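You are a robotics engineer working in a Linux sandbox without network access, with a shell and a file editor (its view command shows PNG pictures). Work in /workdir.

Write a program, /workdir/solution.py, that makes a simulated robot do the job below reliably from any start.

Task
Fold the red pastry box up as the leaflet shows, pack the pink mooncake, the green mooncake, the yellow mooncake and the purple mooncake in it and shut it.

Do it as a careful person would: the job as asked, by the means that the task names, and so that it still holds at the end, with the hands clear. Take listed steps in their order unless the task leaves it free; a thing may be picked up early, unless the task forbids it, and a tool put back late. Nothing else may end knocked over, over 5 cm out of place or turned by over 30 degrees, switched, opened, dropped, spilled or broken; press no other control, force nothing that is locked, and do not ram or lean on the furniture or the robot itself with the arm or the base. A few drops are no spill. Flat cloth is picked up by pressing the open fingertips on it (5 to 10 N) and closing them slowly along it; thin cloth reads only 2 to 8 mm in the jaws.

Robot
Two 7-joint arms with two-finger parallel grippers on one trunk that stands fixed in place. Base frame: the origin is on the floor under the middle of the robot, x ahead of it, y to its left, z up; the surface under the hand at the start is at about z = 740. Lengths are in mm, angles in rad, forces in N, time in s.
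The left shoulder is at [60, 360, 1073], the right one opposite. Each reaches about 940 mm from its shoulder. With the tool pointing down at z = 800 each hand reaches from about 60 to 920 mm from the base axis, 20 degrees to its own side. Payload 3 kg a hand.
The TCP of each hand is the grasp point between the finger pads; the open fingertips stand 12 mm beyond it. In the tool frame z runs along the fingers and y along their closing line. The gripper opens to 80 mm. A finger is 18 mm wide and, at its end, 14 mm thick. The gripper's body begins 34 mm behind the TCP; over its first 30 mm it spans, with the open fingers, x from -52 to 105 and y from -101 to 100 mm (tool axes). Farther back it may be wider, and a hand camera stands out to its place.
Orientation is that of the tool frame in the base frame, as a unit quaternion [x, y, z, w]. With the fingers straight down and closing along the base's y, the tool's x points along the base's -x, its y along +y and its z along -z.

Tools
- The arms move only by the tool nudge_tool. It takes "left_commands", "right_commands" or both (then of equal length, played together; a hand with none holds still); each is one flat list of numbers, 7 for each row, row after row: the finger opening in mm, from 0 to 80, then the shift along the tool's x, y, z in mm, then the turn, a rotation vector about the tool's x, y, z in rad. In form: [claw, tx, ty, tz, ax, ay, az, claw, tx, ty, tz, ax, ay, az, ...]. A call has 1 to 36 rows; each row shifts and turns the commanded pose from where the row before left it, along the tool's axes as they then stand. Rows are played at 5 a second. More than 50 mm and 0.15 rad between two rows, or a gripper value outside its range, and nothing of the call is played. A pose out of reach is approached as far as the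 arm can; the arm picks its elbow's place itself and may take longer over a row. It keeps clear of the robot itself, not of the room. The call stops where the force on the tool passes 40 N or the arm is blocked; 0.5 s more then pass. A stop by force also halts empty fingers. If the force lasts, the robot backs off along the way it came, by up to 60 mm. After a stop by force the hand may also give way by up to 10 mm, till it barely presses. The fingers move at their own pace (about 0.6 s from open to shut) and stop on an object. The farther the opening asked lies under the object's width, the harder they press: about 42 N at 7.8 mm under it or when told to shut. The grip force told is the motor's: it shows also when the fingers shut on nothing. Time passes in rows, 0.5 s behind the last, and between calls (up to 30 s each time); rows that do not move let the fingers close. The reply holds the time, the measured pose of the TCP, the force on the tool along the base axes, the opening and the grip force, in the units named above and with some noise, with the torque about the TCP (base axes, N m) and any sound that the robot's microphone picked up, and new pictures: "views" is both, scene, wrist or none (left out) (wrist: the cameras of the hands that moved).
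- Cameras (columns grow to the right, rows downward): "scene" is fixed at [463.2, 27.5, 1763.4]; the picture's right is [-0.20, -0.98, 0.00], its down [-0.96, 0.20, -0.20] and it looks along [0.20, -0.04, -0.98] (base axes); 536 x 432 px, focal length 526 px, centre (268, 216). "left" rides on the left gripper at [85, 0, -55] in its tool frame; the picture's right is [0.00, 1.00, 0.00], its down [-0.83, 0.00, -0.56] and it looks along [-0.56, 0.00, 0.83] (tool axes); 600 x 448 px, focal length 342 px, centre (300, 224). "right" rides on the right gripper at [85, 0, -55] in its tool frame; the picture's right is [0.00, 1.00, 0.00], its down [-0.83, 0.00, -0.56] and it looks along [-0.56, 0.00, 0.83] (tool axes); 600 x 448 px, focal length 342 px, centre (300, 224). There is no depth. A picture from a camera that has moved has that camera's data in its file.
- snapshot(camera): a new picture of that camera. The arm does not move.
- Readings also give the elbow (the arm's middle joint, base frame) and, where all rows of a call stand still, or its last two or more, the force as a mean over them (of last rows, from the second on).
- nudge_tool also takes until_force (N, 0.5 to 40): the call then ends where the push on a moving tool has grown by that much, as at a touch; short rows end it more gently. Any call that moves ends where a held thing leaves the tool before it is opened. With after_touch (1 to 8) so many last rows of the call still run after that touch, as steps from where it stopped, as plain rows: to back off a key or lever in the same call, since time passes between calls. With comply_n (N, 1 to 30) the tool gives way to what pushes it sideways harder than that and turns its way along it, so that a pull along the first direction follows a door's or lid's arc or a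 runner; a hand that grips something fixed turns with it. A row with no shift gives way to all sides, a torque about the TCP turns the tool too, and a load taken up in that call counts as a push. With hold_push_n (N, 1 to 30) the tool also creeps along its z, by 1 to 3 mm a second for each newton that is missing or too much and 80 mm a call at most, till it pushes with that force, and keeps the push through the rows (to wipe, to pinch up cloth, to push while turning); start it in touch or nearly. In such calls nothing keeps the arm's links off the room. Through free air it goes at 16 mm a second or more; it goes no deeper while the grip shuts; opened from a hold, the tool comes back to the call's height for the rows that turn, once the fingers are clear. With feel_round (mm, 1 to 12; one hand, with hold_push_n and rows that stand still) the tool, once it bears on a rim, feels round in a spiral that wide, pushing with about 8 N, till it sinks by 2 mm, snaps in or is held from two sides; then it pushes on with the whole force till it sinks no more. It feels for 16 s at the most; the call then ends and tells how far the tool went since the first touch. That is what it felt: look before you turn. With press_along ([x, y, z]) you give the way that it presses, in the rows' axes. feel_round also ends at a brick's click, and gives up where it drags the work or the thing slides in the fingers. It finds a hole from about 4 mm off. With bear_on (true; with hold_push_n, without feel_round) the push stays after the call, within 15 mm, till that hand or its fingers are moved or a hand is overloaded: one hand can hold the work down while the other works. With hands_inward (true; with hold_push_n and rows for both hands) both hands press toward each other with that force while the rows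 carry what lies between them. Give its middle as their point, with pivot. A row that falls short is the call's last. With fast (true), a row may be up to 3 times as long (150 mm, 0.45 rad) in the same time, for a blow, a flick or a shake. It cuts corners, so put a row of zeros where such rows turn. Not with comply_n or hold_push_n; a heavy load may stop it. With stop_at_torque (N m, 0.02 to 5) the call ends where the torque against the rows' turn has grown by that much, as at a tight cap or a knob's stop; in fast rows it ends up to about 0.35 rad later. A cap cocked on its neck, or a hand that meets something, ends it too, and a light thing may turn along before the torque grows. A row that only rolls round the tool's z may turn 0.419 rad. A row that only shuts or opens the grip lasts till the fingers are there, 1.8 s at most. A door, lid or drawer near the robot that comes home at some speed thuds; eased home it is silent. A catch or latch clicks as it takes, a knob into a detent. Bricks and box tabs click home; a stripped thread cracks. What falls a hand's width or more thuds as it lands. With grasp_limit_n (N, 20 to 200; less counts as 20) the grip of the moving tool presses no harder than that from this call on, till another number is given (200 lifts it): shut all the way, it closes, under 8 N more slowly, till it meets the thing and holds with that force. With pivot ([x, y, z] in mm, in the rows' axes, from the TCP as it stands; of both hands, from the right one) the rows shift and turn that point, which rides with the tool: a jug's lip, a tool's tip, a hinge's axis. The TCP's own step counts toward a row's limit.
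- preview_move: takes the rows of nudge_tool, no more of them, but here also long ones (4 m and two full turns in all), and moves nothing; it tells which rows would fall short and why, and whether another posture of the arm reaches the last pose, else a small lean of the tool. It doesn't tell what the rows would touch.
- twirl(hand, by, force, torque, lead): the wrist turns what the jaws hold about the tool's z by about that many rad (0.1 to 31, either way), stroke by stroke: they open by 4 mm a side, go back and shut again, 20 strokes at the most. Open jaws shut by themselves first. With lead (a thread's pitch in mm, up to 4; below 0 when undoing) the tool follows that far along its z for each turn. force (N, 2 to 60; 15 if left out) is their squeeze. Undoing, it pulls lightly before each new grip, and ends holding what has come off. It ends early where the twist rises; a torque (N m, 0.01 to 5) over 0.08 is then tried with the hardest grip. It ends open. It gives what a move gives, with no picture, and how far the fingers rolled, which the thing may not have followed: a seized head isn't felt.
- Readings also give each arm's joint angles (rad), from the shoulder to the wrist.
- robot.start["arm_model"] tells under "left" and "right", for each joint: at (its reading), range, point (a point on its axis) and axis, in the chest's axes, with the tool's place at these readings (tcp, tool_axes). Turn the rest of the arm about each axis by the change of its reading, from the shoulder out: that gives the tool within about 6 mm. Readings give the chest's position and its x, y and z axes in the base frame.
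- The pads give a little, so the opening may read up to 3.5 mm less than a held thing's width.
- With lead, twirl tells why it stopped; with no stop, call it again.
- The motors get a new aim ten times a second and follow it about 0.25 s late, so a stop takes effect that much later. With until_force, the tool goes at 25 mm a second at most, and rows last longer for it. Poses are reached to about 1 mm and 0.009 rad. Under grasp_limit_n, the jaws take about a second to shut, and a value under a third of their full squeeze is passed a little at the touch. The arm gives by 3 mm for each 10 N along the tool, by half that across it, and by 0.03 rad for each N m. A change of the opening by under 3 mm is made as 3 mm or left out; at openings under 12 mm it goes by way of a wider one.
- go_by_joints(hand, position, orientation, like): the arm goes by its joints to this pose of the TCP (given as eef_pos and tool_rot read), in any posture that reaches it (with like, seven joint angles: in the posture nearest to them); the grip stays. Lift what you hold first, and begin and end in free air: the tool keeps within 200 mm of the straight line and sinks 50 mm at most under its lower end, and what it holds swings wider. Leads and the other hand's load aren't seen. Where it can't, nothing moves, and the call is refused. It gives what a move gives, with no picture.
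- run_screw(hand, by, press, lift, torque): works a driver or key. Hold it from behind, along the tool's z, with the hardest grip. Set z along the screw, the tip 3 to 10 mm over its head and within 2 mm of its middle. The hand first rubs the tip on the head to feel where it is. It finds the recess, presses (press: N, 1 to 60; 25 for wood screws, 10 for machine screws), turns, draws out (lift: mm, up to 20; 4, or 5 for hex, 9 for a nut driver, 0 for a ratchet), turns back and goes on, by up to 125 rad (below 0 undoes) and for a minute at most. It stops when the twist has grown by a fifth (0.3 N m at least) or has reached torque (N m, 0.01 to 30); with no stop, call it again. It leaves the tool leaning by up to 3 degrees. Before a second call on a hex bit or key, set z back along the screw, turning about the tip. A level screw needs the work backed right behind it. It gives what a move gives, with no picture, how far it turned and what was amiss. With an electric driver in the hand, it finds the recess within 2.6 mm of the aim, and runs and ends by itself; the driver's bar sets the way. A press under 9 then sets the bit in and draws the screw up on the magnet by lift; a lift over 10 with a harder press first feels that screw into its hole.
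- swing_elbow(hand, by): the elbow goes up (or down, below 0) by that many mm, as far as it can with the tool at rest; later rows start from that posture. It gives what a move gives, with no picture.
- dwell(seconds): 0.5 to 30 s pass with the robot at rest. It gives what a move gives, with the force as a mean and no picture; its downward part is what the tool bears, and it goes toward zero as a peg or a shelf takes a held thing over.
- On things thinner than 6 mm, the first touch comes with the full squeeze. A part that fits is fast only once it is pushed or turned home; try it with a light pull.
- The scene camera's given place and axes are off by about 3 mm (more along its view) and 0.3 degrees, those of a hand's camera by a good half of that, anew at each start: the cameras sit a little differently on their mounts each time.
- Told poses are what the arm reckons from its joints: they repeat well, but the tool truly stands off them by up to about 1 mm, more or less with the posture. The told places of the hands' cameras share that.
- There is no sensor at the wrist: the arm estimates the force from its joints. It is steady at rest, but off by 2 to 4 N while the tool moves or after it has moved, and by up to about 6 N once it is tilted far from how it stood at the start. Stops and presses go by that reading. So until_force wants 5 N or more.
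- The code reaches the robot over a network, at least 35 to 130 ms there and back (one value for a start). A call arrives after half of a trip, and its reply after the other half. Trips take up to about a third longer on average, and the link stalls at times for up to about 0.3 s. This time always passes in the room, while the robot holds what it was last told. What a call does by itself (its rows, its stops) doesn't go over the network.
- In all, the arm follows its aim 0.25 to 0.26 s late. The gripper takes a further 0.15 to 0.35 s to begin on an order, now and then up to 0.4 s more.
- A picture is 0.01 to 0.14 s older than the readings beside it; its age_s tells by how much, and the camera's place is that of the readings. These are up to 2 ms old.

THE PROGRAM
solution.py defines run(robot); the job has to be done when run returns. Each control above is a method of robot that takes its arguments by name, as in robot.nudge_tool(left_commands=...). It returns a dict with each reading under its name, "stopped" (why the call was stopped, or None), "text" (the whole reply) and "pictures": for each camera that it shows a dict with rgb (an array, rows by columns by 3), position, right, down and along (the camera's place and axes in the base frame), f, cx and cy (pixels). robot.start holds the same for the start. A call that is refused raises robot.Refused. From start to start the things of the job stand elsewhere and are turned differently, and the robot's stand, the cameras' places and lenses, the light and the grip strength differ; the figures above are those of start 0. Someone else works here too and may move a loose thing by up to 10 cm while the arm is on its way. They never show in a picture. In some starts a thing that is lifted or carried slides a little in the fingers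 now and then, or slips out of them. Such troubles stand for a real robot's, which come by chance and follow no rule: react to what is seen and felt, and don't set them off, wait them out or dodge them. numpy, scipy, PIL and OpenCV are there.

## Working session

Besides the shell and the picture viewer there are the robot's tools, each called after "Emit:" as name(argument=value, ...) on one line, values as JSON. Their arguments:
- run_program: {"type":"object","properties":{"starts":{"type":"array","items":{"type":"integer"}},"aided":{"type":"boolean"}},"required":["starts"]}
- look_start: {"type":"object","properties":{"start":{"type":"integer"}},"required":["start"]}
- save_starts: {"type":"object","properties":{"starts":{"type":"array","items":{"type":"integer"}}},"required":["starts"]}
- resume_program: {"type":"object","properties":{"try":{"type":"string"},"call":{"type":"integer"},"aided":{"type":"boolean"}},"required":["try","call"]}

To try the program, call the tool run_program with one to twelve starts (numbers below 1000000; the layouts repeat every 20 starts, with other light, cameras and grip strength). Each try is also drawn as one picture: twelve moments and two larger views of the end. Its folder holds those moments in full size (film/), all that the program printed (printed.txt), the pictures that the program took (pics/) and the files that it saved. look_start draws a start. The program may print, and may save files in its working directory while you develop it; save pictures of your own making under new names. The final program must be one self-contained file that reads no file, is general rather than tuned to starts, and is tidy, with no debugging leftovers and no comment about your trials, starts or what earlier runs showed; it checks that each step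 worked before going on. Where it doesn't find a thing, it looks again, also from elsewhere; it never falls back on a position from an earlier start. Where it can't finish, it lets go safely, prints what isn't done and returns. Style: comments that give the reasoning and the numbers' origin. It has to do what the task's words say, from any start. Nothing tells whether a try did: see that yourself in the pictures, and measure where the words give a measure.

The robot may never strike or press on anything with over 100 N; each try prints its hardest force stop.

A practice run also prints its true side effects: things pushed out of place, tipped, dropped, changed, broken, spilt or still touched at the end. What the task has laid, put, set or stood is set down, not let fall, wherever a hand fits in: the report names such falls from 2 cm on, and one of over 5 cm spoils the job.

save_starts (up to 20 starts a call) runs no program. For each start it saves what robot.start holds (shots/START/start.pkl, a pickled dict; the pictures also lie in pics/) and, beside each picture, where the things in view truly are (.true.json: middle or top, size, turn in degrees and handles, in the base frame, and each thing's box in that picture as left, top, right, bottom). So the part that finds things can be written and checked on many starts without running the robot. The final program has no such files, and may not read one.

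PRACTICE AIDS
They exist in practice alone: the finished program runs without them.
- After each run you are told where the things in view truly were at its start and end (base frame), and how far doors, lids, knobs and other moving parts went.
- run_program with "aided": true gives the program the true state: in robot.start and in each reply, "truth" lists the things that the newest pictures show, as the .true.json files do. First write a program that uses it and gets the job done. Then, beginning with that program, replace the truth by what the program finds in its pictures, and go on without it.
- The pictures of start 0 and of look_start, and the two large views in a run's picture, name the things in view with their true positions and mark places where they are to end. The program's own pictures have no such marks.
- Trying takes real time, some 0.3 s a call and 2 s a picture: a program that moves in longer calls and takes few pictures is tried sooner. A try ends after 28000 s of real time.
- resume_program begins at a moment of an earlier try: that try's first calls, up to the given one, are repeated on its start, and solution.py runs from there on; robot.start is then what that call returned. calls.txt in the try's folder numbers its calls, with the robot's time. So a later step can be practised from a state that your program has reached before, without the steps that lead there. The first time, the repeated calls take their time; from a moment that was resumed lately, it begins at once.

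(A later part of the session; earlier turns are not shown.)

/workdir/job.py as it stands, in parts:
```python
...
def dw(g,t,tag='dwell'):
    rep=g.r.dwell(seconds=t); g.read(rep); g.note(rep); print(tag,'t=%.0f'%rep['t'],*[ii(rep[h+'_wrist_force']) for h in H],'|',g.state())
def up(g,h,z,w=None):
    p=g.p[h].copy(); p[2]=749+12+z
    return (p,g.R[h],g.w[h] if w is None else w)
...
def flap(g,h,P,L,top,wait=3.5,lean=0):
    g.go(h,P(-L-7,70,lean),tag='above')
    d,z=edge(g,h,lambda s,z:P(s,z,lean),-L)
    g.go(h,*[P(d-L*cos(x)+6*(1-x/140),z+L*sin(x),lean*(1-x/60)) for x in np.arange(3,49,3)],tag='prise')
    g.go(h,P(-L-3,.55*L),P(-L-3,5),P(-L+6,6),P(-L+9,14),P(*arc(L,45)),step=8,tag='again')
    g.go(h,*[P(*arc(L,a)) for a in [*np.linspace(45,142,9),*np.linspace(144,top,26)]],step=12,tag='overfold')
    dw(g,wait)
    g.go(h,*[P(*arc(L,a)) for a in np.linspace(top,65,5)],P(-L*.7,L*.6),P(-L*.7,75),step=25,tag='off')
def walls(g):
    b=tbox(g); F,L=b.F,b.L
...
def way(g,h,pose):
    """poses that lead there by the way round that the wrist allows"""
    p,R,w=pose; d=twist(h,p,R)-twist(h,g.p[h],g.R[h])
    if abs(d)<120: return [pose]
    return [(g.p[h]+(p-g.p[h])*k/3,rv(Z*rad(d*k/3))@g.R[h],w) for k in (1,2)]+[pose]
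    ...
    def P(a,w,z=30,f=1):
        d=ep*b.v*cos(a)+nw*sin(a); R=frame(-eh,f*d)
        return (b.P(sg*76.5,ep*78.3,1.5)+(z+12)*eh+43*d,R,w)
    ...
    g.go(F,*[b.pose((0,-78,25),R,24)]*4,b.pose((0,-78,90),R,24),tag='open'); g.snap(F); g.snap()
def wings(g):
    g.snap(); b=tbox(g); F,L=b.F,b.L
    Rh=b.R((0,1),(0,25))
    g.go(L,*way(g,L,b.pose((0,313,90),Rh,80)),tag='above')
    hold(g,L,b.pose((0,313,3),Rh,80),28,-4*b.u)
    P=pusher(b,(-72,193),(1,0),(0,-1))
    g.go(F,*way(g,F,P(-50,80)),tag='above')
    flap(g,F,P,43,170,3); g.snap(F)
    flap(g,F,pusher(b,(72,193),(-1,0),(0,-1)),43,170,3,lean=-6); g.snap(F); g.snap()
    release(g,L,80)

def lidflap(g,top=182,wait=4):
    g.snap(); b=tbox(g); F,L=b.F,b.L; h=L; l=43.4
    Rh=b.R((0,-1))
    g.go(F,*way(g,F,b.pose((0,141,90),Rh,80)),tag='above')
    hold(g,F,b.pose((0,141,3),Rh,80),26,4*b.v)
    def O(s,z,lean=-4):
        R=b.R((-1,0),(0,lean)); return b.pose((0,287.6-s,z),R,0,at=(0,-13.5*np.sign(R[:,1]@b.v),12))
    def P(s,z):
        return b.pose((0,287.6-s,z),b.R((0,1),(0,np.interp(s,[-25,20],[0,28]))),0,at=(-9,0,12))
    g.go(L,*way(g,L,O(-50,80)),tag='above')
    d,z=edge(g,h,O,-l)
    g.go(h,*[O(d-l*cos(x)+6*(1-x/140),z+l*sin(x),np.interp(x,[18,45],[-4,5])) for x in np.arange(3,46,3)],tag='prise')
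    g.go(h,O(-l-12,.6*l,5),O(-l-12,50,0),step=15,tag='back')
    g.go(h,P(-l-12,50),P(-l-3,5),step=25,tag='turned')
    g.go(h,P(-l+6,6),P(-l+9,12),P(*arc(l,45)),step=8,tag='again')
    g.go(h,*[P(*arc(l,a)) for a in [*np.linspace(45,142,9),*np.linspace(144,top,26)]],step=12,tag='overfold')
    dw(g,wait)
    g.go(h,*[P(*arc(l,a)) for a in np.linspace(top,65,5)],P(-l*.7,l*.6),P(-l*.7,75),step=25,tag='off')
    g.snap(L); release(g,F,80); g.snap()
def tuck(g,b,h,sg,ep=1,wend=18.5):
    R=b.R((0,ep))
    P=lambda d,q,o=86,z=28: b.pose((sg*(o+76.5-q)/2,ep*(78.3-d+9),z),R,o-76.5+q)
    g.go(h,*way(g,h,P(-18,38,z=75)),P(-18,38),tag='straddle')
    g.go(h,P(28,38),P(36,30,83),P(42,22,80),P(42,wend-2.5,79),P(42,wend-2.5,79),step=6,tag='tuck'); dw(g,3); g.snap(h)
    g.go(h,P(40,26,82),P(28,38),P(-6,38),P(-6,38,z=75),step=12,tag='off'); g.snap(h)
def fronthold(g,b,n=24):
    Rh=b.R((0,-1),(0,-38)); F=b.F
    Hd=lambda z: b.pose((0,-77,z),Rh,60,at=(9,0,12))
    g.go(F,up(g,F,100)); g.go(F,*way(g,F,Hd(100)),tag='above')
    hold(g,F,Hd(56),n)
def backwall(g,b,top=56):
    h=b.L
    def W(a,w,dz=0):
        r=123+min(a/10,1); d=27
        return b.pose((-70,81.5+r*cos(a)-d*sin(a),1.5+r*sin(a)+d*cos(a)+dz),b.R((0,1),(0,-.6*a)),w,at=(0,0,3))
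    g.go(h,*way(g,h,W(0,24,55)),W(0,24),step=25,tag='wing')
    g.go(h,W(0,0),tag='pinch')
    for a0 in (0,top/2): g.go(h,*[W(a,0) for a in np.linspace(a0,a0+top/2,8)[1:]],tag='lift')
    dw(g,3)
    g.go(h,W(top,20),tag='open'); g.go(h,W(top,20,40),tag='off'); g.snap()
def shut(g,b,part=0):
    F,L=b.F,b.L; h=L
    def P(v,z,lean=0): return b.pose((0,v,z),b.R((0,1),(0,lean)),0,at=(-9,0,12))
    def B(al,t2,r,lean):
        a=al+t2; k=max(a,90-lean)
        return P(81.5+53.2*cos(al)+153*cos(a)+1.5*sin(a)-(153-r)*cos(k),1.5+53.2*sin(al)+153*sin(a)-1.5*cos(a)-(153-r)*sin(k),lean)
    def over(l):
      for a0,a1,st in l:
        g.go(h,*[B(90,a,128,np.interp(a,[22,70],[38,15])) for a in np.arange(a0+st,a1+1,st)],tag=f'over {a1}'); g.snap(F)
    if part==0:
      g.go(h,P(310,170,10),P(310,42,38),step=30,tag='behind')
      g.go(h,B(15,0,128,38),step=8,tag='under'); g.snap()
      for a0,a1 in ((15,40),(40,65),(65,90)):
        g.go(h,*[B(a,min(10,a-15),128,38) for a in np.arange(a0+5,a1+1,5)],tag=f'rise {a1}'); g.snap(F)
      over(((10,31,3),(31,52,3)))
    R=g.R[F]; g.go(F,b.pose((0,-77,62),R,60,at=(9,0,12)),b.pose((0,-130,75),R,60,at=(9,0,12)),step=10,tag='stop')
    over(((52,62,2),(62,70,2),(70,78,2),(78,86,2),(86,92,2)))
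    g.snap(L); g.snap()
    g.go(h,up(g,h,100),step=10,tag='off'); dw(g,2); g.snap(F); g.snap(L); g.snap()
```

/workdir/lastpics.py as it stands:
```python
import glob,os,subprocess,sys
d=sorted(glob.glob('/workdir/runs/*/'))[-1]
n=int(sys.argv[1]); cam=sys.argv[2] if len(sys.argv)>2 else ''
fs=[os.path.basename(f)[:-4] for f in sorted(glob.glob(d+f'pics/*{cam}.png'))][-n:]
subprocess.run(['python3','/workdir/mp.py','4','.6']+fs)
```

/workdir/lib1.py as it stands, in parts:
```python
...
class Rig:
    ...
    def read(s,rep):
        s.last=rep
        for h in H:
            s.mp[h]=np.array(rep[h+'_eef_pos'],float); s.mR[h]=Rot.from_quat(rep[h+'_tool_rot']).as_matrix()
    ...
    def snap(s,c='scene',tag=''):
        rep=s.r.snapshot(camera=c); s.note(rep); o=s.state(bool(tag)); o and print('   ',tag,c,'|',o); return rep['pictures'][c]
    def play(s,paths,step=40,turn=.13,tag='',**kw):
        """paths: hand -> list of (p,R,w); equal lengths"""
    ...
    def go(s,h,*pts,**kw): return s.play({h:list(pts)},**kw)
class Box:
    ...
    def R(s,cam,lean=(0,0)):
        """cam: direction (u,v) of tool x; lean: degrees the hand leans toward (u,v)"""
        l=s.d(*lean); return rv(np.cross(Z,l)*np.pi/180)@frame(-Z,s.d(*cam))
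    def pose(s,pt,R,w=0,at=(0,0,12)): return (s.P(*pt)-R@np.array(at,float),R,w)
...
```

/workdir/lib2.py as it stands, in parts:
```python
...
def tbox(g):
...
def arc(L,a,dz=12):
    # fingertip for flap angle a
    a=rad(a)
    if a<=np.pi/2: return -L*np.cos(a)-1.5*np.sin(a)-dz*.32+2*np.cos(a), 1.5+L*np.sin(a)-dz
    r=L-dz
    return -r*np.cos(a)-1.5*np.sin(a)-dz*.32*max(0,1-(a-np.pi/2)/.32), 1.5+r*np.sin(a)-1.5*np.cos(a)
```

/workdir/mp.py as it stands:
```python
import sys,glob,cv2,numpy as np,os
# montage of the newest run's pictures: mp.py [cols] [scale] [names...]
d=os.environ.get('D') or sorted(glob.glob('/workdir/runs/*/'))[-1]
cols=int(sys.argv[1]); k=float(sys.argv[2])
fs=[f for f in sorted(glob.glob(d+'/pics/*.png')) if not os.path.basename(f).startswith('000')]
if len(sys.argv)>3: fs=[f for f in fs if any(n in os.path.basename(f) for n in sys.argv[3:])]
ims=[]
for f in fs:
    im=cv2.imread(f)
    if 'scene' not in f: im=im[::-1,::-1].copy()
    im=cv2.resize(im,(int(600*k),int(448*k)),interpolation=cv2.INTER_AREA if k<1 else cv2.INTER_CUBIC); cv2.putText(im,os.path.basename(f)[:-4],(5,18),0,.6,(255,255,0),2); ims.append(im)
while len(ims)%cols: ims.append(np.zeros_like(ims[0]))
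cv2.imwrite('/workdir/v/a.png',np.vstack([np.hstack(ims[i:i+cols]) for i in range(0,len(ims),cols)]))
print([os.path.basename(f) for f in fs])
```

View /workdir/v/a.png

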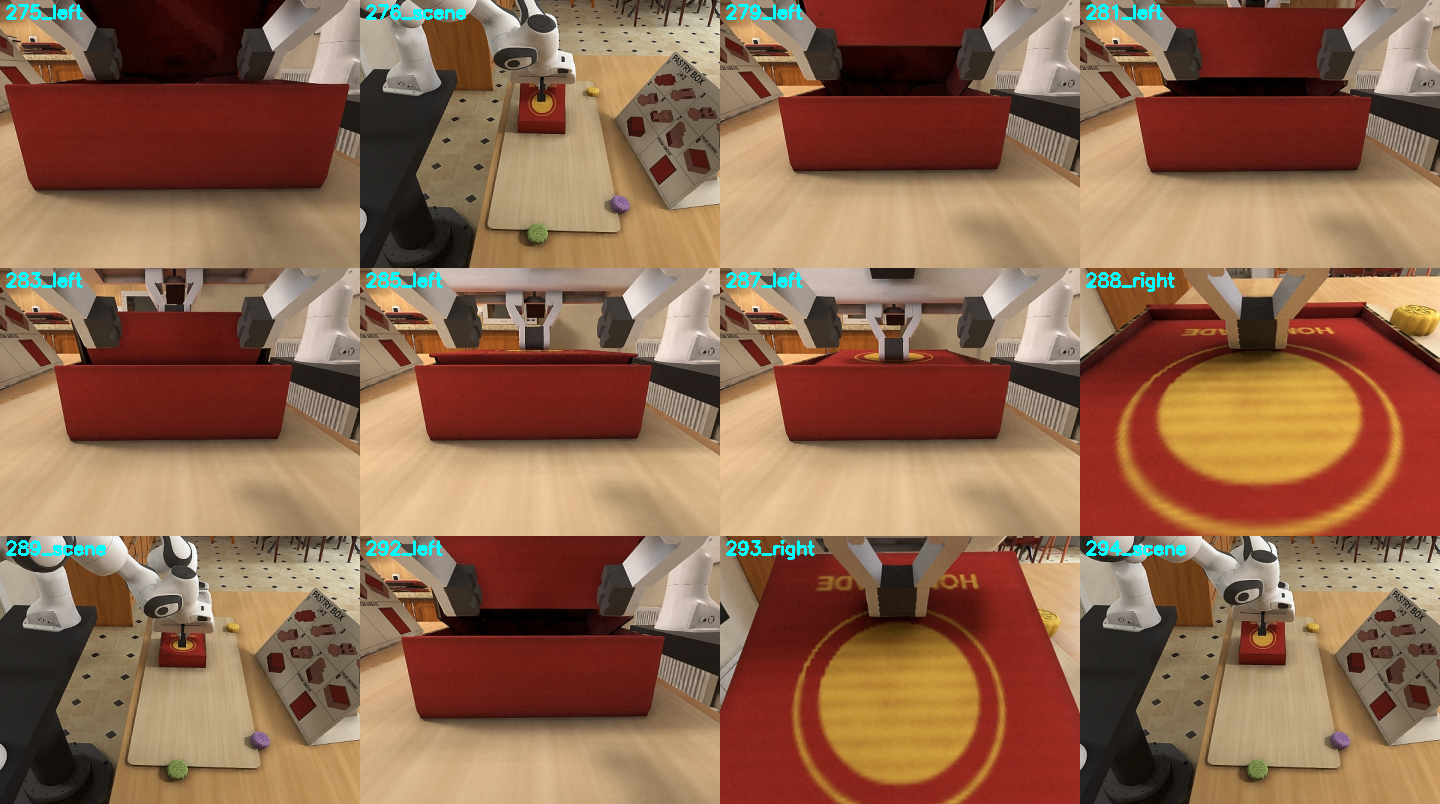

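```bash
cd /workdir && tail -14 runs/043_start3/calls.txt; cat > solution.py <<'E'
import sys
sys.path.insert(0,'/workdir')
from job import *
def run(robot):
    g=Rig(robot); g.other=1; g.snap(); b=tbox(g); L,F=b.L,b.F
    for i in range(4):
        g.go(L,(g.p[L]-Z*2.5,g.R[L],0),tag='press'); g.snap(F)
    g.snap(L,'pressed')
    dw(g,30); dw(g,30); dw(g,30)
    g.go(L,up(g,L,58),step=3,tag='off');g.snap(F)
    g.go(L,up(g,L,100),step=10,tag='off');g.snap(F)
    g.go(L,up(g,L,190),step=10,tag='off');g.snap(F); dw(g,5); g.snap()
E
```

```text
230 369.6 s snapshot
231 371.0 s nudge_tool
232 371.0 s snapshot
233 372.4 s nudge_tool
234 372.4 s snapshot
235 373.6 s nudge_tool
236 373.6 s snapshot
237 373.7 s snapshot
238 373.8 s snapshot
239 375.5 s nudge_tool
240 378.1 s dwell
241 378.1 s snapshot
242 378.2 s snapshot
243 378.3 s snapshot
```

Emit:
resume_program(try="043_start3", call=237, aided=true)

```text
start 3: the program ran to its end; ended at 480 s after 21 calls; force stops 0; side effects: none; picture: runs/044_start3/film.png
truly, at the start (base frame, mm): red pastry box middle [587.0, 116.0, 750.0], turned 180.0 degrees; pink mooncake middle [513.0, 362.0, 760.0], turned 149.0 degrees; red pastry box inside top [587.0, 114.0, 752.0], turned 180.0 degrees; green mooncake middle [546.0, -371.0, 757.0], turned -61.0 degrees; yellow mooncake middle [737.0, 293.0, 760.0], turned -5.0 degrees; purple mooncake middle [748.0, -278.0, 759.0], turned -95.0 degrees; red pastry box lid flap middle [585.0, -194.0, 750.0], turned to 0.0 degrees (shut 90.0, open 0.0); red pastry box right lid wing middle [493.0, -98.0, 750.0], turned to 0.0 degrees (shut 90.0, open 0.0); red pastry box lid middle [585.0, -95.0, 750.0], turned to 0.0 degrees (shut 90.0, open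 0.0); red pastry box left lid wing middle [678.0, -99.0, 750.0], turned to 0.0 degrees (shut 90.0, open 0.0); red pastry box right back ear middle [483.0, 9.0, 750.0], turned to 0.0 degrees (shut 90.0, open 0.0); red pastry box back wall middle [586.0, 8.0, 750.0], turned to -0.0 degrees (shut 90.0, open 0.0); red pastry box right front ear middle [484.0, 224.0, 750.0], turned to -0.0 degrees (shut 90.0, open 0.0); maple pastry board middle [586.0, 22.0, 744.0], turned -90.0 degrees; red pastry box inner wall middle [588.0, 283.0, 750.0], turned to 0.0 degrees (shut 90.0, open 0.0); red pastry box wall top middle [588.0, 254.0, 750.0], turned to 0.0 degrees (shut 90.0, open 0.0)
truly, at the end (base frame, mm): red pastry box middle [550.0, 128.0, 750.0], turned -180.0 degrees; pink mooncake middle [515.0, 362.0, 760.0], turned 149.0 degrees; green mooncake middle [547.0, -374.0, 757.0], turned -61.0 degrees; yellow mooncake middle [739.0, 293.0, 760.0], turned -5.0 degrees; purple mooncake middle [753.0, -278.0, 758.0], turned -96.0 degrees; red pastry box wall top middle [549.0, 206.0, 803.0], turned to 94.3 degrees (shut 90.0, open 0.0); red pastry box front wall middle [549.0, 210.0, 777.0], turned to 89.5 degrees (shut 90.0, open 0.0); red pastry box inner wall middle [549.0, 203.0, 777.0], turned to 84.9 degrees (shut 90.0, open 0.0); red pastry box lid flap middle [550.0, 76.0, 928.0], turned to 101.8 degrees (shut 90.0, open 0.0); red pastry box lid middle [550.0, 35.0, 865.0], turned to 55.9 degrees (shut 90.0, open 0.0); red pastry box left lid wing middle [621.0, 56.0, 862.0], turned to 91.2 degrees (shut 90.0, open 0.0); red pastry box right lid wing middle [478.0, 55.0, 862.0], turned to 90.5 degrees (shut 90.0, open 0.0); red pastry box right side middle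 [474.0, 128.0, 777.0], turned to 91.4 degrees (shut 90.0, open 0.0); red pastry box left side middle [626.0, 128.0, 777.0], turned to 91.4 degrees (shut 90.0, open 0.0); red pastry box left back ear middle [596.0, 50.0, 776.0], turned to 90.5 degrees (shut 90.0, open 0.0); red pastry box right back ear middle [503.0, 50.0, 776.0], turned to 91.2 degrees (shut 90.0, open 0.0)
truly, parts that move: red pastry box lid flap turns from 90 (shut) to 0 (open) degrees: 0 at the start, 0 to 102.1 on the way, 101.8 at the end; red pastry box right lid wing turns from 90 (shut) to 0 (open) degrees: 0 at the start, 0 to 90.5 on the way, 90.5 at the end; red pastry box lid turns from 90 (shut) to 0 (open) degrees: 0 at the start, 0 to 93 on the way, 55.9 at the end; red pastry box left lid wing turns from 90 (shut) to 0 (open) degrees: 0 at the start, 0 to 93.5 on the way, 91.2 at the end; red pastry box right back ear turns from 90 (shut) to 0 (open) degrees: 0 at the start, 0 to 94.4 on the way, 91.2 at the end; red pastry box back wall turns from 90 (shut) to 0 (open) degrees: -0 at the start, -0 to 90.8 on the way, 50.9 at the end; red pastry box right front ear turns from 90 (shut) to 0 (open) degrees: -0 at the start, -0 to -0 on the way, -0 at the end; red pastry box inner wall turns from 90 (shut) to 0 (open) degrees: 0 at the start, 0 to 84.9 on the way, 84.9 at the end
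```

```bash
cd /workdir && ./lg 1; python3 lastpics.py 8
```

```text
/workdir/runs/044_start3/
     scene | IW=85 WT=94 FW=90 lW=93 rW=90 rBE=94 lBE=94 LID=92 BW=91 rS=91 lS=91 box=550,121,750,180,t0
press t=374 r e0,0,2 F-2,-2,10 | 
press t=375 r e0,0,5 F-3,-3,14 | 
press t=376 r e0,0,7 F-5,-4,18 | 
press t=377 r e0,0,10 F-6,-6,23 | 
    pressed right | IW=85 WT=94 FW=90 lW=93 rW=90 LID=92 BW=91 rS=91 lS=91 box=550,121,750,180,t0
dwell t=408 -1,0,0 -3,-2,22 | box=552,122,750,-180,t0
dwell t=438 -1,0,0 -1,-1,21 | lW=92
dwell t=469 -1,0,0 0,0,21 | 
off t=471 r e-1,0,-5 F3,0,2 | box=550,121,750,-180,t0
off t=472 r e0,0,-4 F0,1,0 | LID=74 BW=86 box=550,127,750,-180,t0
     left | rBE=92 lBE=92 FL=102
off t=475 r e0,0,-4 F0,0,-1 | LID=56 BW=51
dwell t=480 -1,1,1 0,0,-1 | 
['295_left.png', '297_left.png', '299_left.png', '300_right.png', '308_left.png', '310_left.png', '312_left.png', '314_scene.png']
```

```bash
cd /workdir && python3 - <<'E'
s=open('job.py').read()
s=s.replace("""    g.go(h,*[P(*arc(L,a)) for a in [*np.linspace(45,142,9),*np.linspace(144,top,26)]],step=12,tag='overfold')
    dw(g,wait)
    g.go(h,*[P(*arc(L,a)) for a in np.linspace(top,65,5)],P(-L*.7,L*.6),P(-L*.7,75),step=25,tag='off')
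def walls""","""    g.go(h,*[P(*arc(L,a)) for a in ([*np.linspace(45,142,9),*np.linspace(144,top,26)] if top>145 else np.linspace(45,top,10))],step=12,tag='overfold')
    dw(g,wait)
    if top<145: g.go(h,*[P(*arc(L,a)) for a in np.linspace(top,45,5)],P(-L-3,10),P(-L-3,75),step=25,tag='off'); return
    g.go(h,*[P(*arc(L,a)) for a in np.linspace(top,65,5)],P(-L*.7,L*.6),P(-L*.7,75),step=25,tag='off')
def walls""")
s=s.replace("def wings(g):","def wings(g,top=170):").replace("flap(g,F,P,43,170,3)","flap(g,F,P,43,top,3)").replace("43,170,3,lean=-6","43,top,3,lean=-6")
s=s.replace("""    g.go(h,*way(g,h,W(0,24,55)),W(0,24),step=25,tag='wing')
    g.go(h,W(0,0),tag='pinch')""","""    W0=lambda dz:(W(0,50,dz)[0]-14*b.u,*W(0,50,dz)[1:])
    g.go(h,*way(g,h,W0(55)),W0(0),step=25,tag='wing')
    g.go(h,W(0,22),step=3,tag='gather')
    g.go(h,W(0,0),tag='pinch')""")
s=s.replace("g.go(h,W(top,20),tag='open'); g.go(h,W(top,20,40),tag='off')","g.go(h,W(top,40),tag='open'); g.go(h,W(top,40,40),tag='off')")
s=s.replace("b.pose((0,-77,z),Rh,60,at=(9,0,12))","b.pose((0,-79,z),Rh,60,at=(9,0,12))")
s=s.replace("over(((10,31,3),(31,52,3)))","over(((10,19,3),(19,31,3),(31,43,3),(43,52,3)))")
s=s.replace("g.go(h,up(g,h,100),step=10,tag='off'); dw(g,2);","g.go(h,up(g,h,75),step=5,tag='off'); g.snap(F); g.go(h,up(g,h,180),step=20,tag='off'); dw(g,2); g.snap(F); dw(g,20);")
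open('job.py','w').write(s)
E
cat > solution.py <<'E'
import sys
sys.path.insert(0,'/workdir')
from job import *
def run(robot):
    g=Rig(robot); wings(g,103); lidflap(g); g.snap(); b=tbox(g)
    fronthold(g,b); backwall(g,b); shut(g,b)
E
cat runs/030_start3/solution.py; sed -n 1,12p runs/030_start3/log.txt; sed -n 126,134p runs/030_start3/calls.txt
```

```text
import sys
sys.path.insert(0,'/workdir')
from job import *
def run(robot):
    g=Rig(robot); g.other=1
    wings(g); lidflap(g)
     scene | IW=90 WT=90 FW=90 rFE=90 rBE=80 lBE=81 rS=90 lS=91 box=548,111,750,179,t0
above t=201 r e0,-1,-1 F0,-1,2 | 
over t=203 r e1,0,-1 F0,-1,4 | 
hold t=204 r e2,0,10 F-1,3,30 | 
hold t=205 r e4,-1,10 F4,0,29 | 
above t=208 l e0,0,1 F1,1,-1 (r d[ 4.1 -0.8  9.7] F[ 3.3  0.1 28.7]) | 
above t=209 l e0,0,0 F0,0,0 (r d[ 4.1 -0.8  9.7] F[ 3.2  0.  28.5]) | 
over t=210 l e0,0,0 F1,0,-1 (r d[ 4.  -0.8  9.7] F[ 3.   0.3 29.1]) | 
board t=211 l e0,0,1 F2,0,-1 (r d[ 4.  -0.8  9.7] F[ 3.1  0.2 28.6]) | 
edge t=213 l e-7,0,0 F-18,7,4 (r d[ 3.9 -0.9  9.7] F[ 3.7 -0.3 27.8]) | 
edge at -3.9316617235709828 -0.8999999999999773
prise t=217 l e0,0,1 F0,0,-2 (r d[ 4.8 -1.5  9.4] F[ 4.9  1.1 30.3]) | rW=7 box=555,110,750,178,t0
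126 195.1 s nudge_tool
127 195.2 s snapshot
128 196.3 s nudge_tool
129 196.4 s snapshot
130 198.8 s nudge_tool
131 198.8 s snapshot
132 201.0 s nudge_tool
133 202.8 s nudge_tool
134 203.9 s nudge_tool
```

Emit:
resume_program(try="028_start3", call=130, aided=true)

```text
start 3: the program ran to its end; ended at 366 s after 102 calls; force stops 0; side effects: none; picture: runs/045_start3/film.png
truly, at the start (base frame, mm): red pastry box middle [587.0, 116.0, 750.0], turned 180.0 degrees; pink mooncake middle [513.0, 362.0, 760.0], turned 149.0 degrees; red pastry box inside top [587.0, 114.0, 752.0], turned 180.0 degrees; green mooncake middle [546.0, -371.0, 757.0], turned -61.0 degrees; yellow mooncake middle [737.0, 293.0, 760.0], turned -5.0 degrees; purple mooncake middle [748.0, -278.0, 759.0], turned -95.0 degrees; red pastry box lid flap middle [585.0, -194.0, 750.0], turned to 0.0 degrees (shut 90.0, open 0.0); red pastry box right lid wing middle [493.0, -98.0, 750.0], turned to 0.0 degrees (shut 90.0, open 0.0); red pastry box lid middle [585.0, -95.0, 750.0], turned to 0.0 degrees (shut 90.0, open 0.0); red pastry box left lid wing middle [678.0, -99.0, 750.0], turned to 0.0 degrees (shut 90.0, open 0.0); red pastry box right back ear middle [483.0, 9.0, 750.0], turned to 0.0 degrees (shut 90.0, open 0.0); red pastry box back wall middle [586.0, 8.0, 750.0], turned to -0.0 degrees (shut 90.0, open 0.0); red pastry box right front ear middle [484.0, 224.0, 750.0], turned to -0.0 degrees (shut 90.0, open 0.0); maple pastry board middle [586.0, 22.0, 744.0], turned -90.0 degrees; red pastry box inner wall middle [588.0, 283.0, 750.0], turned to 0.0 degrees (shut 90.0, open 0.0); red pastry box wall top middle [588.0, 254.0, 750.0], turned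 to 0.0 degrees (shut 90.0, open 0.0)
truly, at the end (base frame, mm): red pastry box middle [548.0, 110.0, 750.0], turned -180.0 degrees; pink mooncake middle [514.0, 361.0, 760.0], turned 149.0 degrees; red pastry box inside top [548.0, 108.0, 752.0], turned -180.0 degrees; green mooncake middle [547.0, -373.0, 757.0], turned -61.0 degrees; yellow mooncake middle [738.0, 293.0, 760.0], turned -5.0 degrees; purple mooncake middle [752.0, -278.0, 758.0], turned -96.0 degrees; red pastry box wall top middle [548.0, 188.0, 803.0], turned to 93.9 degrees (shut 90.0, open 0.0); red pastry box front wall middle [548.0, 191.0, 777.0], turned to 89.5 degrees (shut 90.0, open 0.0); red pastry box inner wall middle [548.0, 184.0, 777.0], turned to 85.3 degrees (shut 90.0, open 0.0); red pastry box left front ear middle [596.0, 188.0, 777.0], turned to 89.6 degrees (shut 90.0, open 0.0); red pastry box right front ear middle [501.0, 188.0, 777.0], turned to 89.6 degrees (shut 90.0, open 0.0); red pastry box left side middle [625.0, 110.0, 777.0], turned to 89.7 degrees (shut 90.0, open 0.0); red pastry box right side middle [472.0, 110.0, 777.0], turned to 89.7 degrees (shut 90.0, open 0.0); red pastry box left back ear middle [596.0, 27.0, 777.0], turned to 80.8 degrees (shut 90.0, open 0.0); red pastry box right back ear middle [501.0, 26.0, 777.0], turned to 80.3 degrees (shut 90.0, open 0.0); maple pastry board middle [587.0, 22.0, 744.0], turned -90.0 degrees
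truly, parts that move: red pastry box lid flap turns from 90 (shut) to 0 (open) degrees: 0 at the start, -0.1 to 172 on the way, 101.9 at the end; red pastry box right lid wing turns from 90 (shut) to 0 (open) degrees: 0 at the start, 0 to 92 on the way, 51.9 at the end; red pastry box lid turns from 90 (shut) to 0 (open) degrees: 0 at the start, -1.4 to 68.8 on the way, 28.9 at the end; red pastry box left lid wing turns from 90 (shut) to 0 (open) degrees: 0 at the start, 0 to 92.3 on the way, 50.9 at the end; red pastry box right back ear turns from 90 (shut) to 0 (open) degrees: 0 at the start, 0 to 83.7 on the way, 80.3 at the end; red pastry box back wall turns from 90 (shut) to 0 (open) degrees: -0 at the start, -0.7 to 26.7 on the way, 2.8 at the end; red pastry box right front ear turns from 90 (shut) to 0 (open) degrees: -0 at the start, -0 to 89.6 on the way, 89.6 at the end; red pastry box inner wall turns from 90 (shut) to 0 (open) degrees: 0 at the start, 0 to 89.5 on the way, 85.3 at the end
```

```bash
cd /workdir && ./lg 1; python3 lastpics.py 16
```

```text
/workdir/runs/045_start3/
     scene | IW=90 WT=90 FW=90 rFE=90 rBE=80 lBE=81 rS=90 lS=91 box=548,111,750,179,t0
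above t=201 r e0,0,-1 F1,-1,1 | 
over t=202 r e0,0,-1 F2,-1,2 | 
hold t=204 r e2,1,10 F0,3,30 | 
hold t=204 r e4,0,10 F3,1,29 | 
above t=208 l e0,0,1 F0,1,-1 | 
above t=208 l e-1,0,1 F-1,0,-1 | 
over t=210 l e0,0,0 F0,1,-1 | 
board t=211 l e0,0,1 F0,0,0 | 
edge t=213 l e-7,0,0 F-17,6,1 | 
edge at -3.829819200432752 -0.2999999999999545
prise t=217 l e0,-1,1 F0,0,-2 | rW=9 box=557,110,750,178,t0
again t=219 l e-2,-1,0 F-5,0,-4 | rW=26
overfold t=222 l e2,-2,13 r0.02 F-2,5,23 | rW=92
dwell t=226 -2,4,23 6,0,27 | 
off t=228 l e0,0,2 F0,0,-1 | rW=40
above t=231 l e0,-1,3 F-1,2,-2 | 
over t=232 l e-1,-1,2 F0,0,-1 | box=555,110,750,178,t0
board t=233 l e-1,-1,2 F2,0,0 | 
edge t=235 l e3,1,2 F9,3,-2 | lW=2 box=547,110,751,179,t0
edge t=236 l e4,2,2 F11,4,-2 | 
edge at 0.2924200501911258 0.7546030014674443
prise t=240 l e3,2,3 F6,3,0 | lW=45 box=542,110,752,180,t1
again t=242 l e0,-1,1 F4,-1,-3 | lW=36
overfold t=245 l e1,-1,4 F5,0,0 | lW=92 box=543,110,750,180,t0
dwell t=249 5,0,0 -2,0,30 | 
off t=251 l e-1,0,2 F0,-1,-1 | lW=51
release t=253 r e0,0,-1 F4,0,1 | box=545,110,750,179,t0
above t=255 l e0,-1,1 F1,1,-1 | 
over t=256 l e0,-1,2 F-1,0,0 | 
hold t=258 l e0,-2,6 F-2,3,11 | 
hold t=258 l e1,-1,12 F-5,6,24 | 
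above t=261 r e0,0,0 F0,2,2 | 
over t=263 r e0,0,0 F0,0,3 | 
board t=264 r e1,0,2 F-1,-1,9 | 
edge t=266 r e0,-4,0 F3,-10,6 | 
edge at -0.7789862721498295 0.3875190013363863
prise t=270 r e1,-3,1 F1,-8,7 | FL=45
back t=271 r e1,0,-1 F0,0,1 | FL=18
turned t=274 r e0,0,-1 F0,-1,2 | box=547,109,750,179,t0
again t=276 r e0,-2,-1 F2,-2,0 | FL=38
overfold t=284 r e0,-3,11 F-7,-7,35 | FL=172
dwell t=288 1,3,20 -6,-7,34 | 
off t=291 r e0,-1,0 F-1,1,2 | FL=102
release t=293 l e-1,-1,1 F0,0,-2 | 
above t=296 l e0,0,1 F0,0,-1 w59.7,0.2 | 
over t=297 l e0,-1,1 F-1,0,1 w59.7,0.0 | 
hold t=298 l e0,-1,5 F-1,-2,16 w59.9,0.3 | 
hold t=299 l e1,0,8 F0,-2,25 w59.9,1.0 | 
wing t=301 r e1,0,0 F3,-1,2 w50.2,0.0 | 
gather t=302 r e0,0,0 F-2,1,0 w22.4,0.8 | rW=65 box=550,111,751,-179,t0
pinch t=304 r e2,0,0 F2,3,1 | rW=89 box=548,110,750,-180,t0
lift t=306 r e0,-4,-1 F2,-4,-1 | rW=90 LID=5 BW=16 box=548,110,756,180,t4
lift t=308 r e0,-5,-1 F1,-5,0 | LID=35 BW=20 box=548,111,760,180,t7
dwell t=311 -1,8,20 1,-2,1 | rBE=84 lBE=84 LID=30 BW=27 box=548,110,758,180,t5
open t=312 r e1,-1,0 F0,0,2 w40.0,0.1 | rW=52 rBE=80 lBE=81 LID=9 BW=4 box=548,109,751,180,t0
off t=314 r e0,0,-1 F0,-1,1 w40.0,0.0 | 
     scene | IW=86 WT=94
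behind t=317 r e0,0,-1 F2,-3,1 | 
under t=318 r e1,-3,0 F1,-9,2 | LID=18 BW=0
rise 40 t=320 r e1,0,-1 F4,-2,-2 | LID=36 BW=17 box=549,110,753,180,t2
rise 65 t=322 r e0,0,-1 F1,-3,2 | LID=69
rise 90 t=324 r e1,0,-1 F0,-3,1 | LID=29 BW=3 box=549,110,750,-180,t0
over 19 t=325 r e1,0,-1 F0,-1,1 | 
over 31 t=326 r e1,-1,-1 F2,-3,1 | 
over 43 t=328 r e1,-1,-1 F1,0,0 | 
over 52 t=329 r e1,-1,-1 F2,-3,1 | 
stop t=331 l e0,-2,1 F-1,-1,-1 w59.7,0.1 | 
over 62 t=333 r e1,-1,1 F1,-1,1 | 
over 70 t=335 r e1,-1,0 F4,-2,2 | 
over 78 t=336 r e1,0,0 F2,-2,2 | 
over 86 t=338 r e1,0,0 F2,0,4 | 
over 92 t=339 r e0,0,0 F1,-1,2 | 
     right | lFE=90
off t=341 r e1,-1,0 F3,-1,-1 | 
off t=343 r e1,-1,0 F2,0,2 | 
dwell t=345 -1,0,-1 2,0,2 | 
dwell t=366 -1,0,-1 2,0,2 | 
['246_left.png', '248_left.png', '250_left.png', '252_left.png', '255_left.png', '257_left.png', '260_left.png', '262_left.png', '264_left.png', '265_right.png', '266_scene.png', '268_left.png', '271_left.png', '274_left.png', '275_right.png', '276_scene.png']
```

```bash
cd /workdir && grep -E " 29[0-9]\." runs/045_start3/calls.txt; cat runs/040_start3/solution.py; cat > solution.py <<'E'
import sys
sys.path.insert(0,'/workdir')
from job import *
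def run(robot):
    g=Rig(robot); g.snap(); b=tbox(g)
    fronthold(g,b)
    for sg in (1,-1): tuck(g,b,b.L,sg,wend=19.5)
    backwall(g,b); shut(g,b)
E
grep -E "straddle|tuck|dwell|rBE|lBE" runs/040_start3/log.txt | head -12
```

```text
175 290.7 s nudge_tool
176 290.8 s snapshot
177 292.7 s nudge_tool
178 292.8 s snapshot
179 292.9 s snapshot
180 293.6 s nudge_tool
181 295.5 s nudge_tool
182 296.7 s nudge_tool
183 297.8 s nudge_tool
184 298.6 s nudge_tool
import sys
sys.path.insert(0,'/workdir')
from job import *
def run(robot):
    g=Rig(robot); g.other=1; shut(g)
     scene | lW=94 rW=95 rBE=80 lBE=81 FL=102 rS=90 lS=91 box=547,109,751,179,t0
straddle t=312 r e-1,0,-2 F2,1,1 w47.0,0.1 (l d[1.  1.2 5.3] F[-0.6  1.8 15.8]) | 
tuck t=315 r e-1,0,-2 F0,-1,2 w18.4,0.1 (l d[0.9 1.1 5.2] F[-0.7  1.9 15.3]) | lBE=162
dwell t=319 -1,2,15 1,-1,2 | 
off t=321 r e-1,0,-1 F1,1,1 w47.2,0.1 (l d[0.9 1.1 5. ] F[-0.5  1.7 13.8]) | lBE=94
straddle t=323 r e-1,0,-2 F0,-1,2 w47.2,0.0 (l d[0.9 1.1 4.9] F[-0.2  1.3 14.2]) | 
tuck t=327 r e-1,1,-1 F3,0,5 w18.6,0.6 (l d[1.3 1.2 4.9] F[-0.6  1.3 12.4]) | rBE=163
dwell t=330 0,1,12 2,0,5 | 
off t=333 r e-1,0,-1 F0,0,2 w47.5,0.0 (l d[1.3 1.2 4.9] F[-0.1  1.1 11.5]) | rBE=94
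dwell t=346 0,3,12 0,-7,10 | 
dwell t=370 0,2,12 -1,0,1 | 
```

Emit:
resume_program(try="045_start3", call=179, aided=true)

```text
start 3: the program ran to its end; ended at 388 s after 66 calls; force stops 0; side effects: pastry box lid is still touched; picture: runs/046_start3/film.png
truly, at the start (base frame, mm): red pastry box middle [587.0, 116.0, 750.0], turned 180.0 degrees; pink mooncake middle [513.0, 362.0, 760.0], turned 149.0 degrees; red pastry box inside top [587.0, 114.0, 752.0], turned 180.0 degrees; green mooncake middle [546.0, -371.0, 757.0], turned -61.0 degrees; yellow mooncake middle [737.0, 293.0, 760.0], turned -5.0 degrees; purple mooncake middle [748.0, -278.0, 759.0], turned -95.0 degrees; red pastry box lid flap middle [585.0, -194.0, 750.0], turned to 0.0 degrees (shut 90.0, open 0.0); red pastry box right lid wing middle [493.0, -98.0, 750.0], turned to 0.0 degrees (shut 90.0, open 0.0); red pastry box lid middle [585.0, -95.0, 750.0], turned to 0.0 degrees (shut 90.0, open 0.0); red pastry box left lid wing middle [678.0, -99.0, 750.0], turned to 0.0 degrees (shut 90.0, open 0.0); red pastry box right back ear middle [483.0, 9.0, 750.0], turned to 0.0 degrees (shut 90.0, open 0.0); red pastry box back wall middle [586.0, 8.0, 750.0], turned to -0.0 degrees (shut 90.0, open 0.0); red pastry box right front ear middle [484.0, 224.0, 750.0], turned to -0.0 degrees (shut 90.0, open 0.0); maple pastry board middle [586.0, 22.0, 744.0], turned -90.0 degrees; red pastry box inner wall middle [588.0, 283.0, 750.0], turned to 0.0 degrees (shut 90.0, open 0.0); red pastry box wall top middle [588.0, 254.0, 750.0], turned to 0.0 degrees (shut 90.0, open 0.0)
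truly, at the end (base frame, mm): red pastry box middle [550.0, 167.0, 750.0], turned 179.0 degrees; green mooncake middle [547.0, -374.0, 757.0], turned -61.0 degrees; yellow mooncake middle [738.0, 293.0, 760.0], turned -5.0 degrees; purple mooncake middle [752.0, -278.0, 758.0], turned -96.0 degrees; red pastry box lid flap middle [550.0, 156.0, 912.0], turned to 101.9 degrees (shut 90.0, open 0.0); red pastry box wall top middle [552.0, 245.0, 804.0], turned to 89.8 degrees (shut 90.0, open 0.0); red pastry box front wall middle [552.0, 248.0, 777.0], turned to 89.5 degrees (shut 90.0, open 0.0); red pastry box lid middle [548.0, 100.0, 863.0], turned to 59.5 degrees (shut 90.0, open 0.0); red pastry box right side middle [473.0, 168.0, 777.0], turned to 89.2 degrees (shut 90.0, open 0.0); red pastry box left side middle [627.0, 165.0, 777.0], turned to 89.2 degrees (shut 90.0, open 0.0); red pastry box right lid wing middle [456.0, 104.0, 866.0], turned to -2.2 degrees (shut 90.0, open 0.0); red pastry box left lid wing middle [641.0, 98.0, 866.0], turned to -5.2 degrees (shut 90.0, open 0.0); red pastry box right back ear middle [501.0, 91.0, 777.0], turned to 93.2 degrees (shut 90.0, open 0.0); red pastry box left back ear middle [596.0, 89.0, 777.0], turned to 93.3 degrees (shut 90.0, open 0.0); red pastry box back wall middle [548.0, 73.0, 774.0], turned to 62.2 degrees (shut 90.0, open 0.0); maple pastry board middle [587.0, 22.0, 744.0], turned -90.0 degrees
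truly, parts that move: red pastry box lid flap turns from 90 (shut) to 0 (open) degrees: 0 at the start, -0.1 to 172 on the way, 101.9 at the end; red pastry box right lid wing turns from 90 (shut) to 0 (open) degrees: 0 at the start, -18.5 to 92 on the way, -2.2 at the end; red pastry box lid turns from 90 (shut) to 0 (open) degrees: 0 at the start, -2.2 to 89.3 on the way, 59.5 at the end; red pastry box left lid wing turns from 90 (shut) to 0 (open) degrees: 0 at the start, -20 to 92.3 on the way, -5.2 at the end; red pastry box right back ear turns from 90 (shut) to 0 (open) degrees: 0 at the start, 0 to 160.4 on the way, 93.2 at the end; red pastry box back wall turns from 90 (shut) to 0 (open) degrees: -0 at the start, -0.7 to 90.7 on the way, 62.2 at the end; red pastry box right front ear turns from 90 (shut) to 0 (open) degrees: -0 at the start, -0 to 90.1 on the way, 89.6 at the end; red pastry box inner wall turns from 90 (shut) to 0 (open) degrees: 0 at the start, 0 to 89.5 on the way, 89.4 at the end
```

```bash
cd /workdir && ./lg 1; python3 lastpics.py 16
```

```text
/workdir/runs/046_start3/
     scene | IW=90 WT=90 lW=51 rW=40 lBE=81 FL=102 rS=90 lS=91 box=547,109,751,179,t0
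above t=296 l e0,0,1 F-1,0,-2 w59.7,0.2 | FW=90 rFE=90
over t=298 l e0,1,1 F0,0,0 w59.7,0.0 | 
hold t=299 l e1,1,5 F2,0,13 w59.7,0.2 | 
hold t=299 l e0,1,9 F-4,0,26 w59.7,0.1 | 
straddle t=302 r e0,0,0 F2,-2,1 w47.0,0.1 | 
tuck t=305 r e-1,1,1 F0,-1,2 w19.4,0.0 | lBE=160
dwell t=308 -2,0,26 0,-1,2 | 
     right | lFE=90
off t=311 r e-1,0,1 F0,-2,1 w47.2,0.0 | lBE=93
     right | rBE=80
straddle t=313 r e0,0,0 F-1,0,1 w47.2,0.0 | 
tuck t=316 r e0,1,1 F1,-1,2 w19.7,0.1 | rBE=160
dwell t=320 -2,0,26 1,-1,2 | 
off t=322 r e-1,1,0 F2,0,0 w47.5,0.1 | rBE=93
wing t=325 r e0,1,1 F-1,1,1 w50.5,0.1 | 
gather t=326 r e0,1,1 F1,0,1 w21.9,1.2 | rW=70 box=550,110,751,-180,t0
pinch t=327 r e1,2,1 F4,2,3 | rW=89 box=549,110,750,180,t0
lift t=329 r e0,-3,0 F-3,-4,-1 | LID=4 BW=17 box=548,110,756,180,t4
lift t=331 r e0,-2,1 F1,-2,1 | LID=-1 BW=52 box=549,110,753,179,t2
dwell t=335 -2,2,24 1,-1,1 | 
open t=336 r e0,0,1 F1,1,2 w40.0,0.0 | rW=52 BW=14 box=549,110,750,180,t0
off t=337 r e0,1,1 F2,1,1 w40.0,0.1 | 
behind t=340 r e1,1,1 F2,-3,-1 | 
under t=342 r e1,1,1 F3,-1,-1 | 
rise 40 t=343 r e-1,1,1 F1,-3,0 | LID=6 BW=43
rise 65 t=345 r e0,1,1 F3,-2,0 | LID=9 BW=64 box=549,110,753,180,t2
rise 90 t=346 r e0,1,1 F0,-3,1 | BW=90
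over 19 t=348 r e0,1,2 F4,-5,0 | LID=16
over 31 t=349 r e0,1,2 F2,-4,0 | LID=29
over 43 t=351 r e0,1,2 F3,-3,2 | LID=41
over 52 t=352 r e-1,0,2 F1,-1,2 | lW=47 rW=45 LID=50
stop t=354 l e0,0,1 F0,0,0 w59.7,0.1 | box=549,115,750,180,t0
over 62 t=356 r e0,1,2 F-1,0,4 | lW=34 rW=31 LID=59
over 70 t=357 r e0,1,3 F2,0,6 | lW=22 rW=20 LID=67
over 78 t=359 r e0,2,3 F1,0,4 | lW=8 rW=7 rBE=96 LID=76
over 86 t=360 r e0,1,3 F1,-1,6 | lW=-17 rW=-13 LID=86
over 92 t=361 r e1,1,9 F-1,-3,15 | lW=-20 rW=-18 LID=89
     right | lBE=97
off t=363 r e0,1,1 F2,0,1 | lW=-5 rW=-2 LID=80 box=549,117,750,180,t0
off t=365 r e0,1,2 F1,0,2 | LID=59 BW=63 box=550,167,750,179,t0
dwell t=368 0,0,0 1,0,2 | 
     left | rBE=93 lBE=93
dwell t=388 0,0,1 1,0,2 | 
['262_left.png', '264_left.png', '266_left.png', '268_left.png', '271_left.png', '273_left.png', '275_left.png', '278_left.png', '280_left.png', '281_right.png', '282_scene.png', '284_left.png', '287_left.png', '290_left.png', '291_right.png', '292_scene.png']
```

View /workdir/v/a.png

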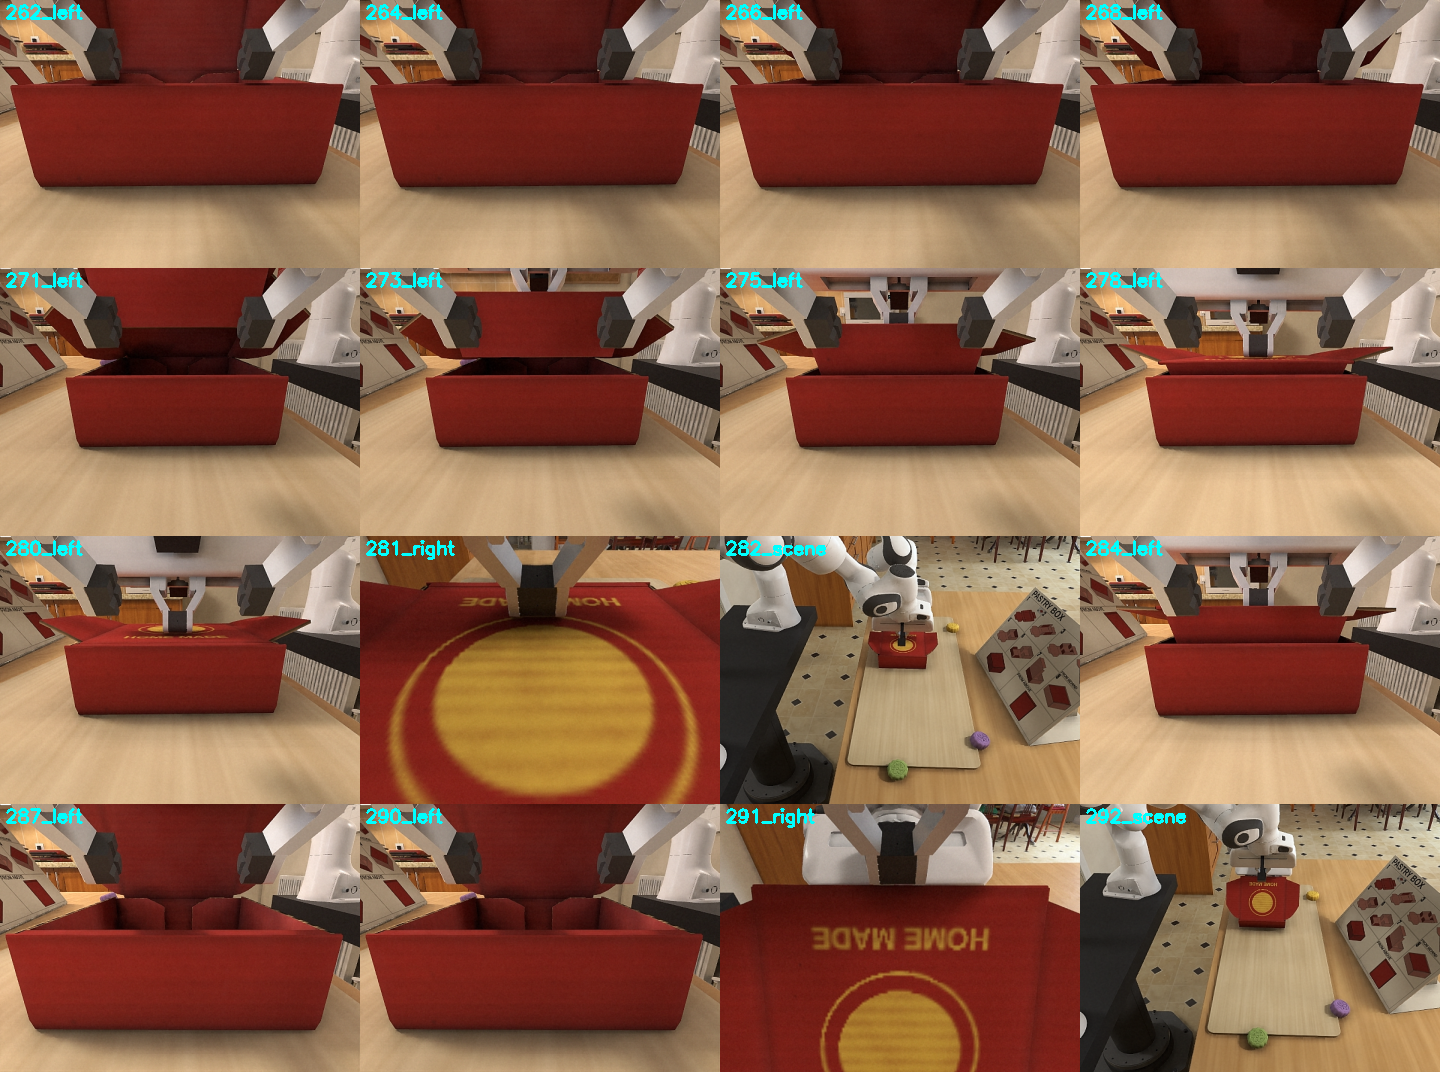

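```bash
cd /workdir && python3 - <<'E'
s=open('job.py').read()
s=s.replace("""    g.go(h,*[P(*arc(l,a)) for a in [*np.linspace(45,142,9),*np.linspace(144,top,26)]],step=12,tag='overfold')""","""    g.go(h,*[P(*arc(l,a)) for a in ([*np.linspace(45,142,9),*np.linspace(144,top,26)] if top>160 else np.linspace(45,top,14))],step=12,tag='overfold')""")
s=s.replace("""    W0=lambda dz:(W(0,50,dz)[0]-14*b.u,*W(0,50,dz)[1:])
    g.go(h,*way(g,h,W0(55)),W0(0),step=25,tag='wing')
    g.go(h,W(0,22),step=3,tag='gather')
""","""    g.go(h,*way(g,h,W(0,24,55)),W(0,24),step=25,tag='wing')
""")
s=s.replace("g.go(h,W(top,40),tag='open'); g.go(h,W(top,40,40),tag='off')","g.go(h,W(top,20),tag='open'); g.go(h,W(top,20,40),tag='off')")
s=s.replace("""    over(((52,62,2),(62,70,2),(70,78,2),(78,86,2),(86,92,2)))
""","""    over(((52,62,2),(62,72,2)))
    T=lambda v,z: b.pose((0,v,z),R,60,at=(-9,0,12))
    g.go(F,T(-100,84),T(-66,80),step=4,tag='flap in'); g.snap(F)
    g.play({F:[T(-66-k*.5,80-k*2) for k in range(1,6)],h:[B(90,72+k*1.3,128,15) for k in range(1,6)]},tag='both'); g.snap(F)
    g.go(F,T(-115,85),step=10,tag='away'); g.snap(F)
    over(((79,85,2),(85,89,2),(89,93,2),(93,97,2)))
""")
s=s.replace("up(g,h,180)","up(g,h,210)")
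open('job.py','w').write(s)
E
cat > solution.py <<'E'
import sys
sys.path.insert(0,'/workdir')
from job import *
def run(robot):
    g=Rig(robot); lidflap(g,150); g.snap(); b=tbox(g)
    fronthold(g,b)
    for sg in (1,-1): tuck(g,b,b.L,sg,wend=19.5)
    backwall(g,b); shut(g,b)
E
```

```text
(no output)
```

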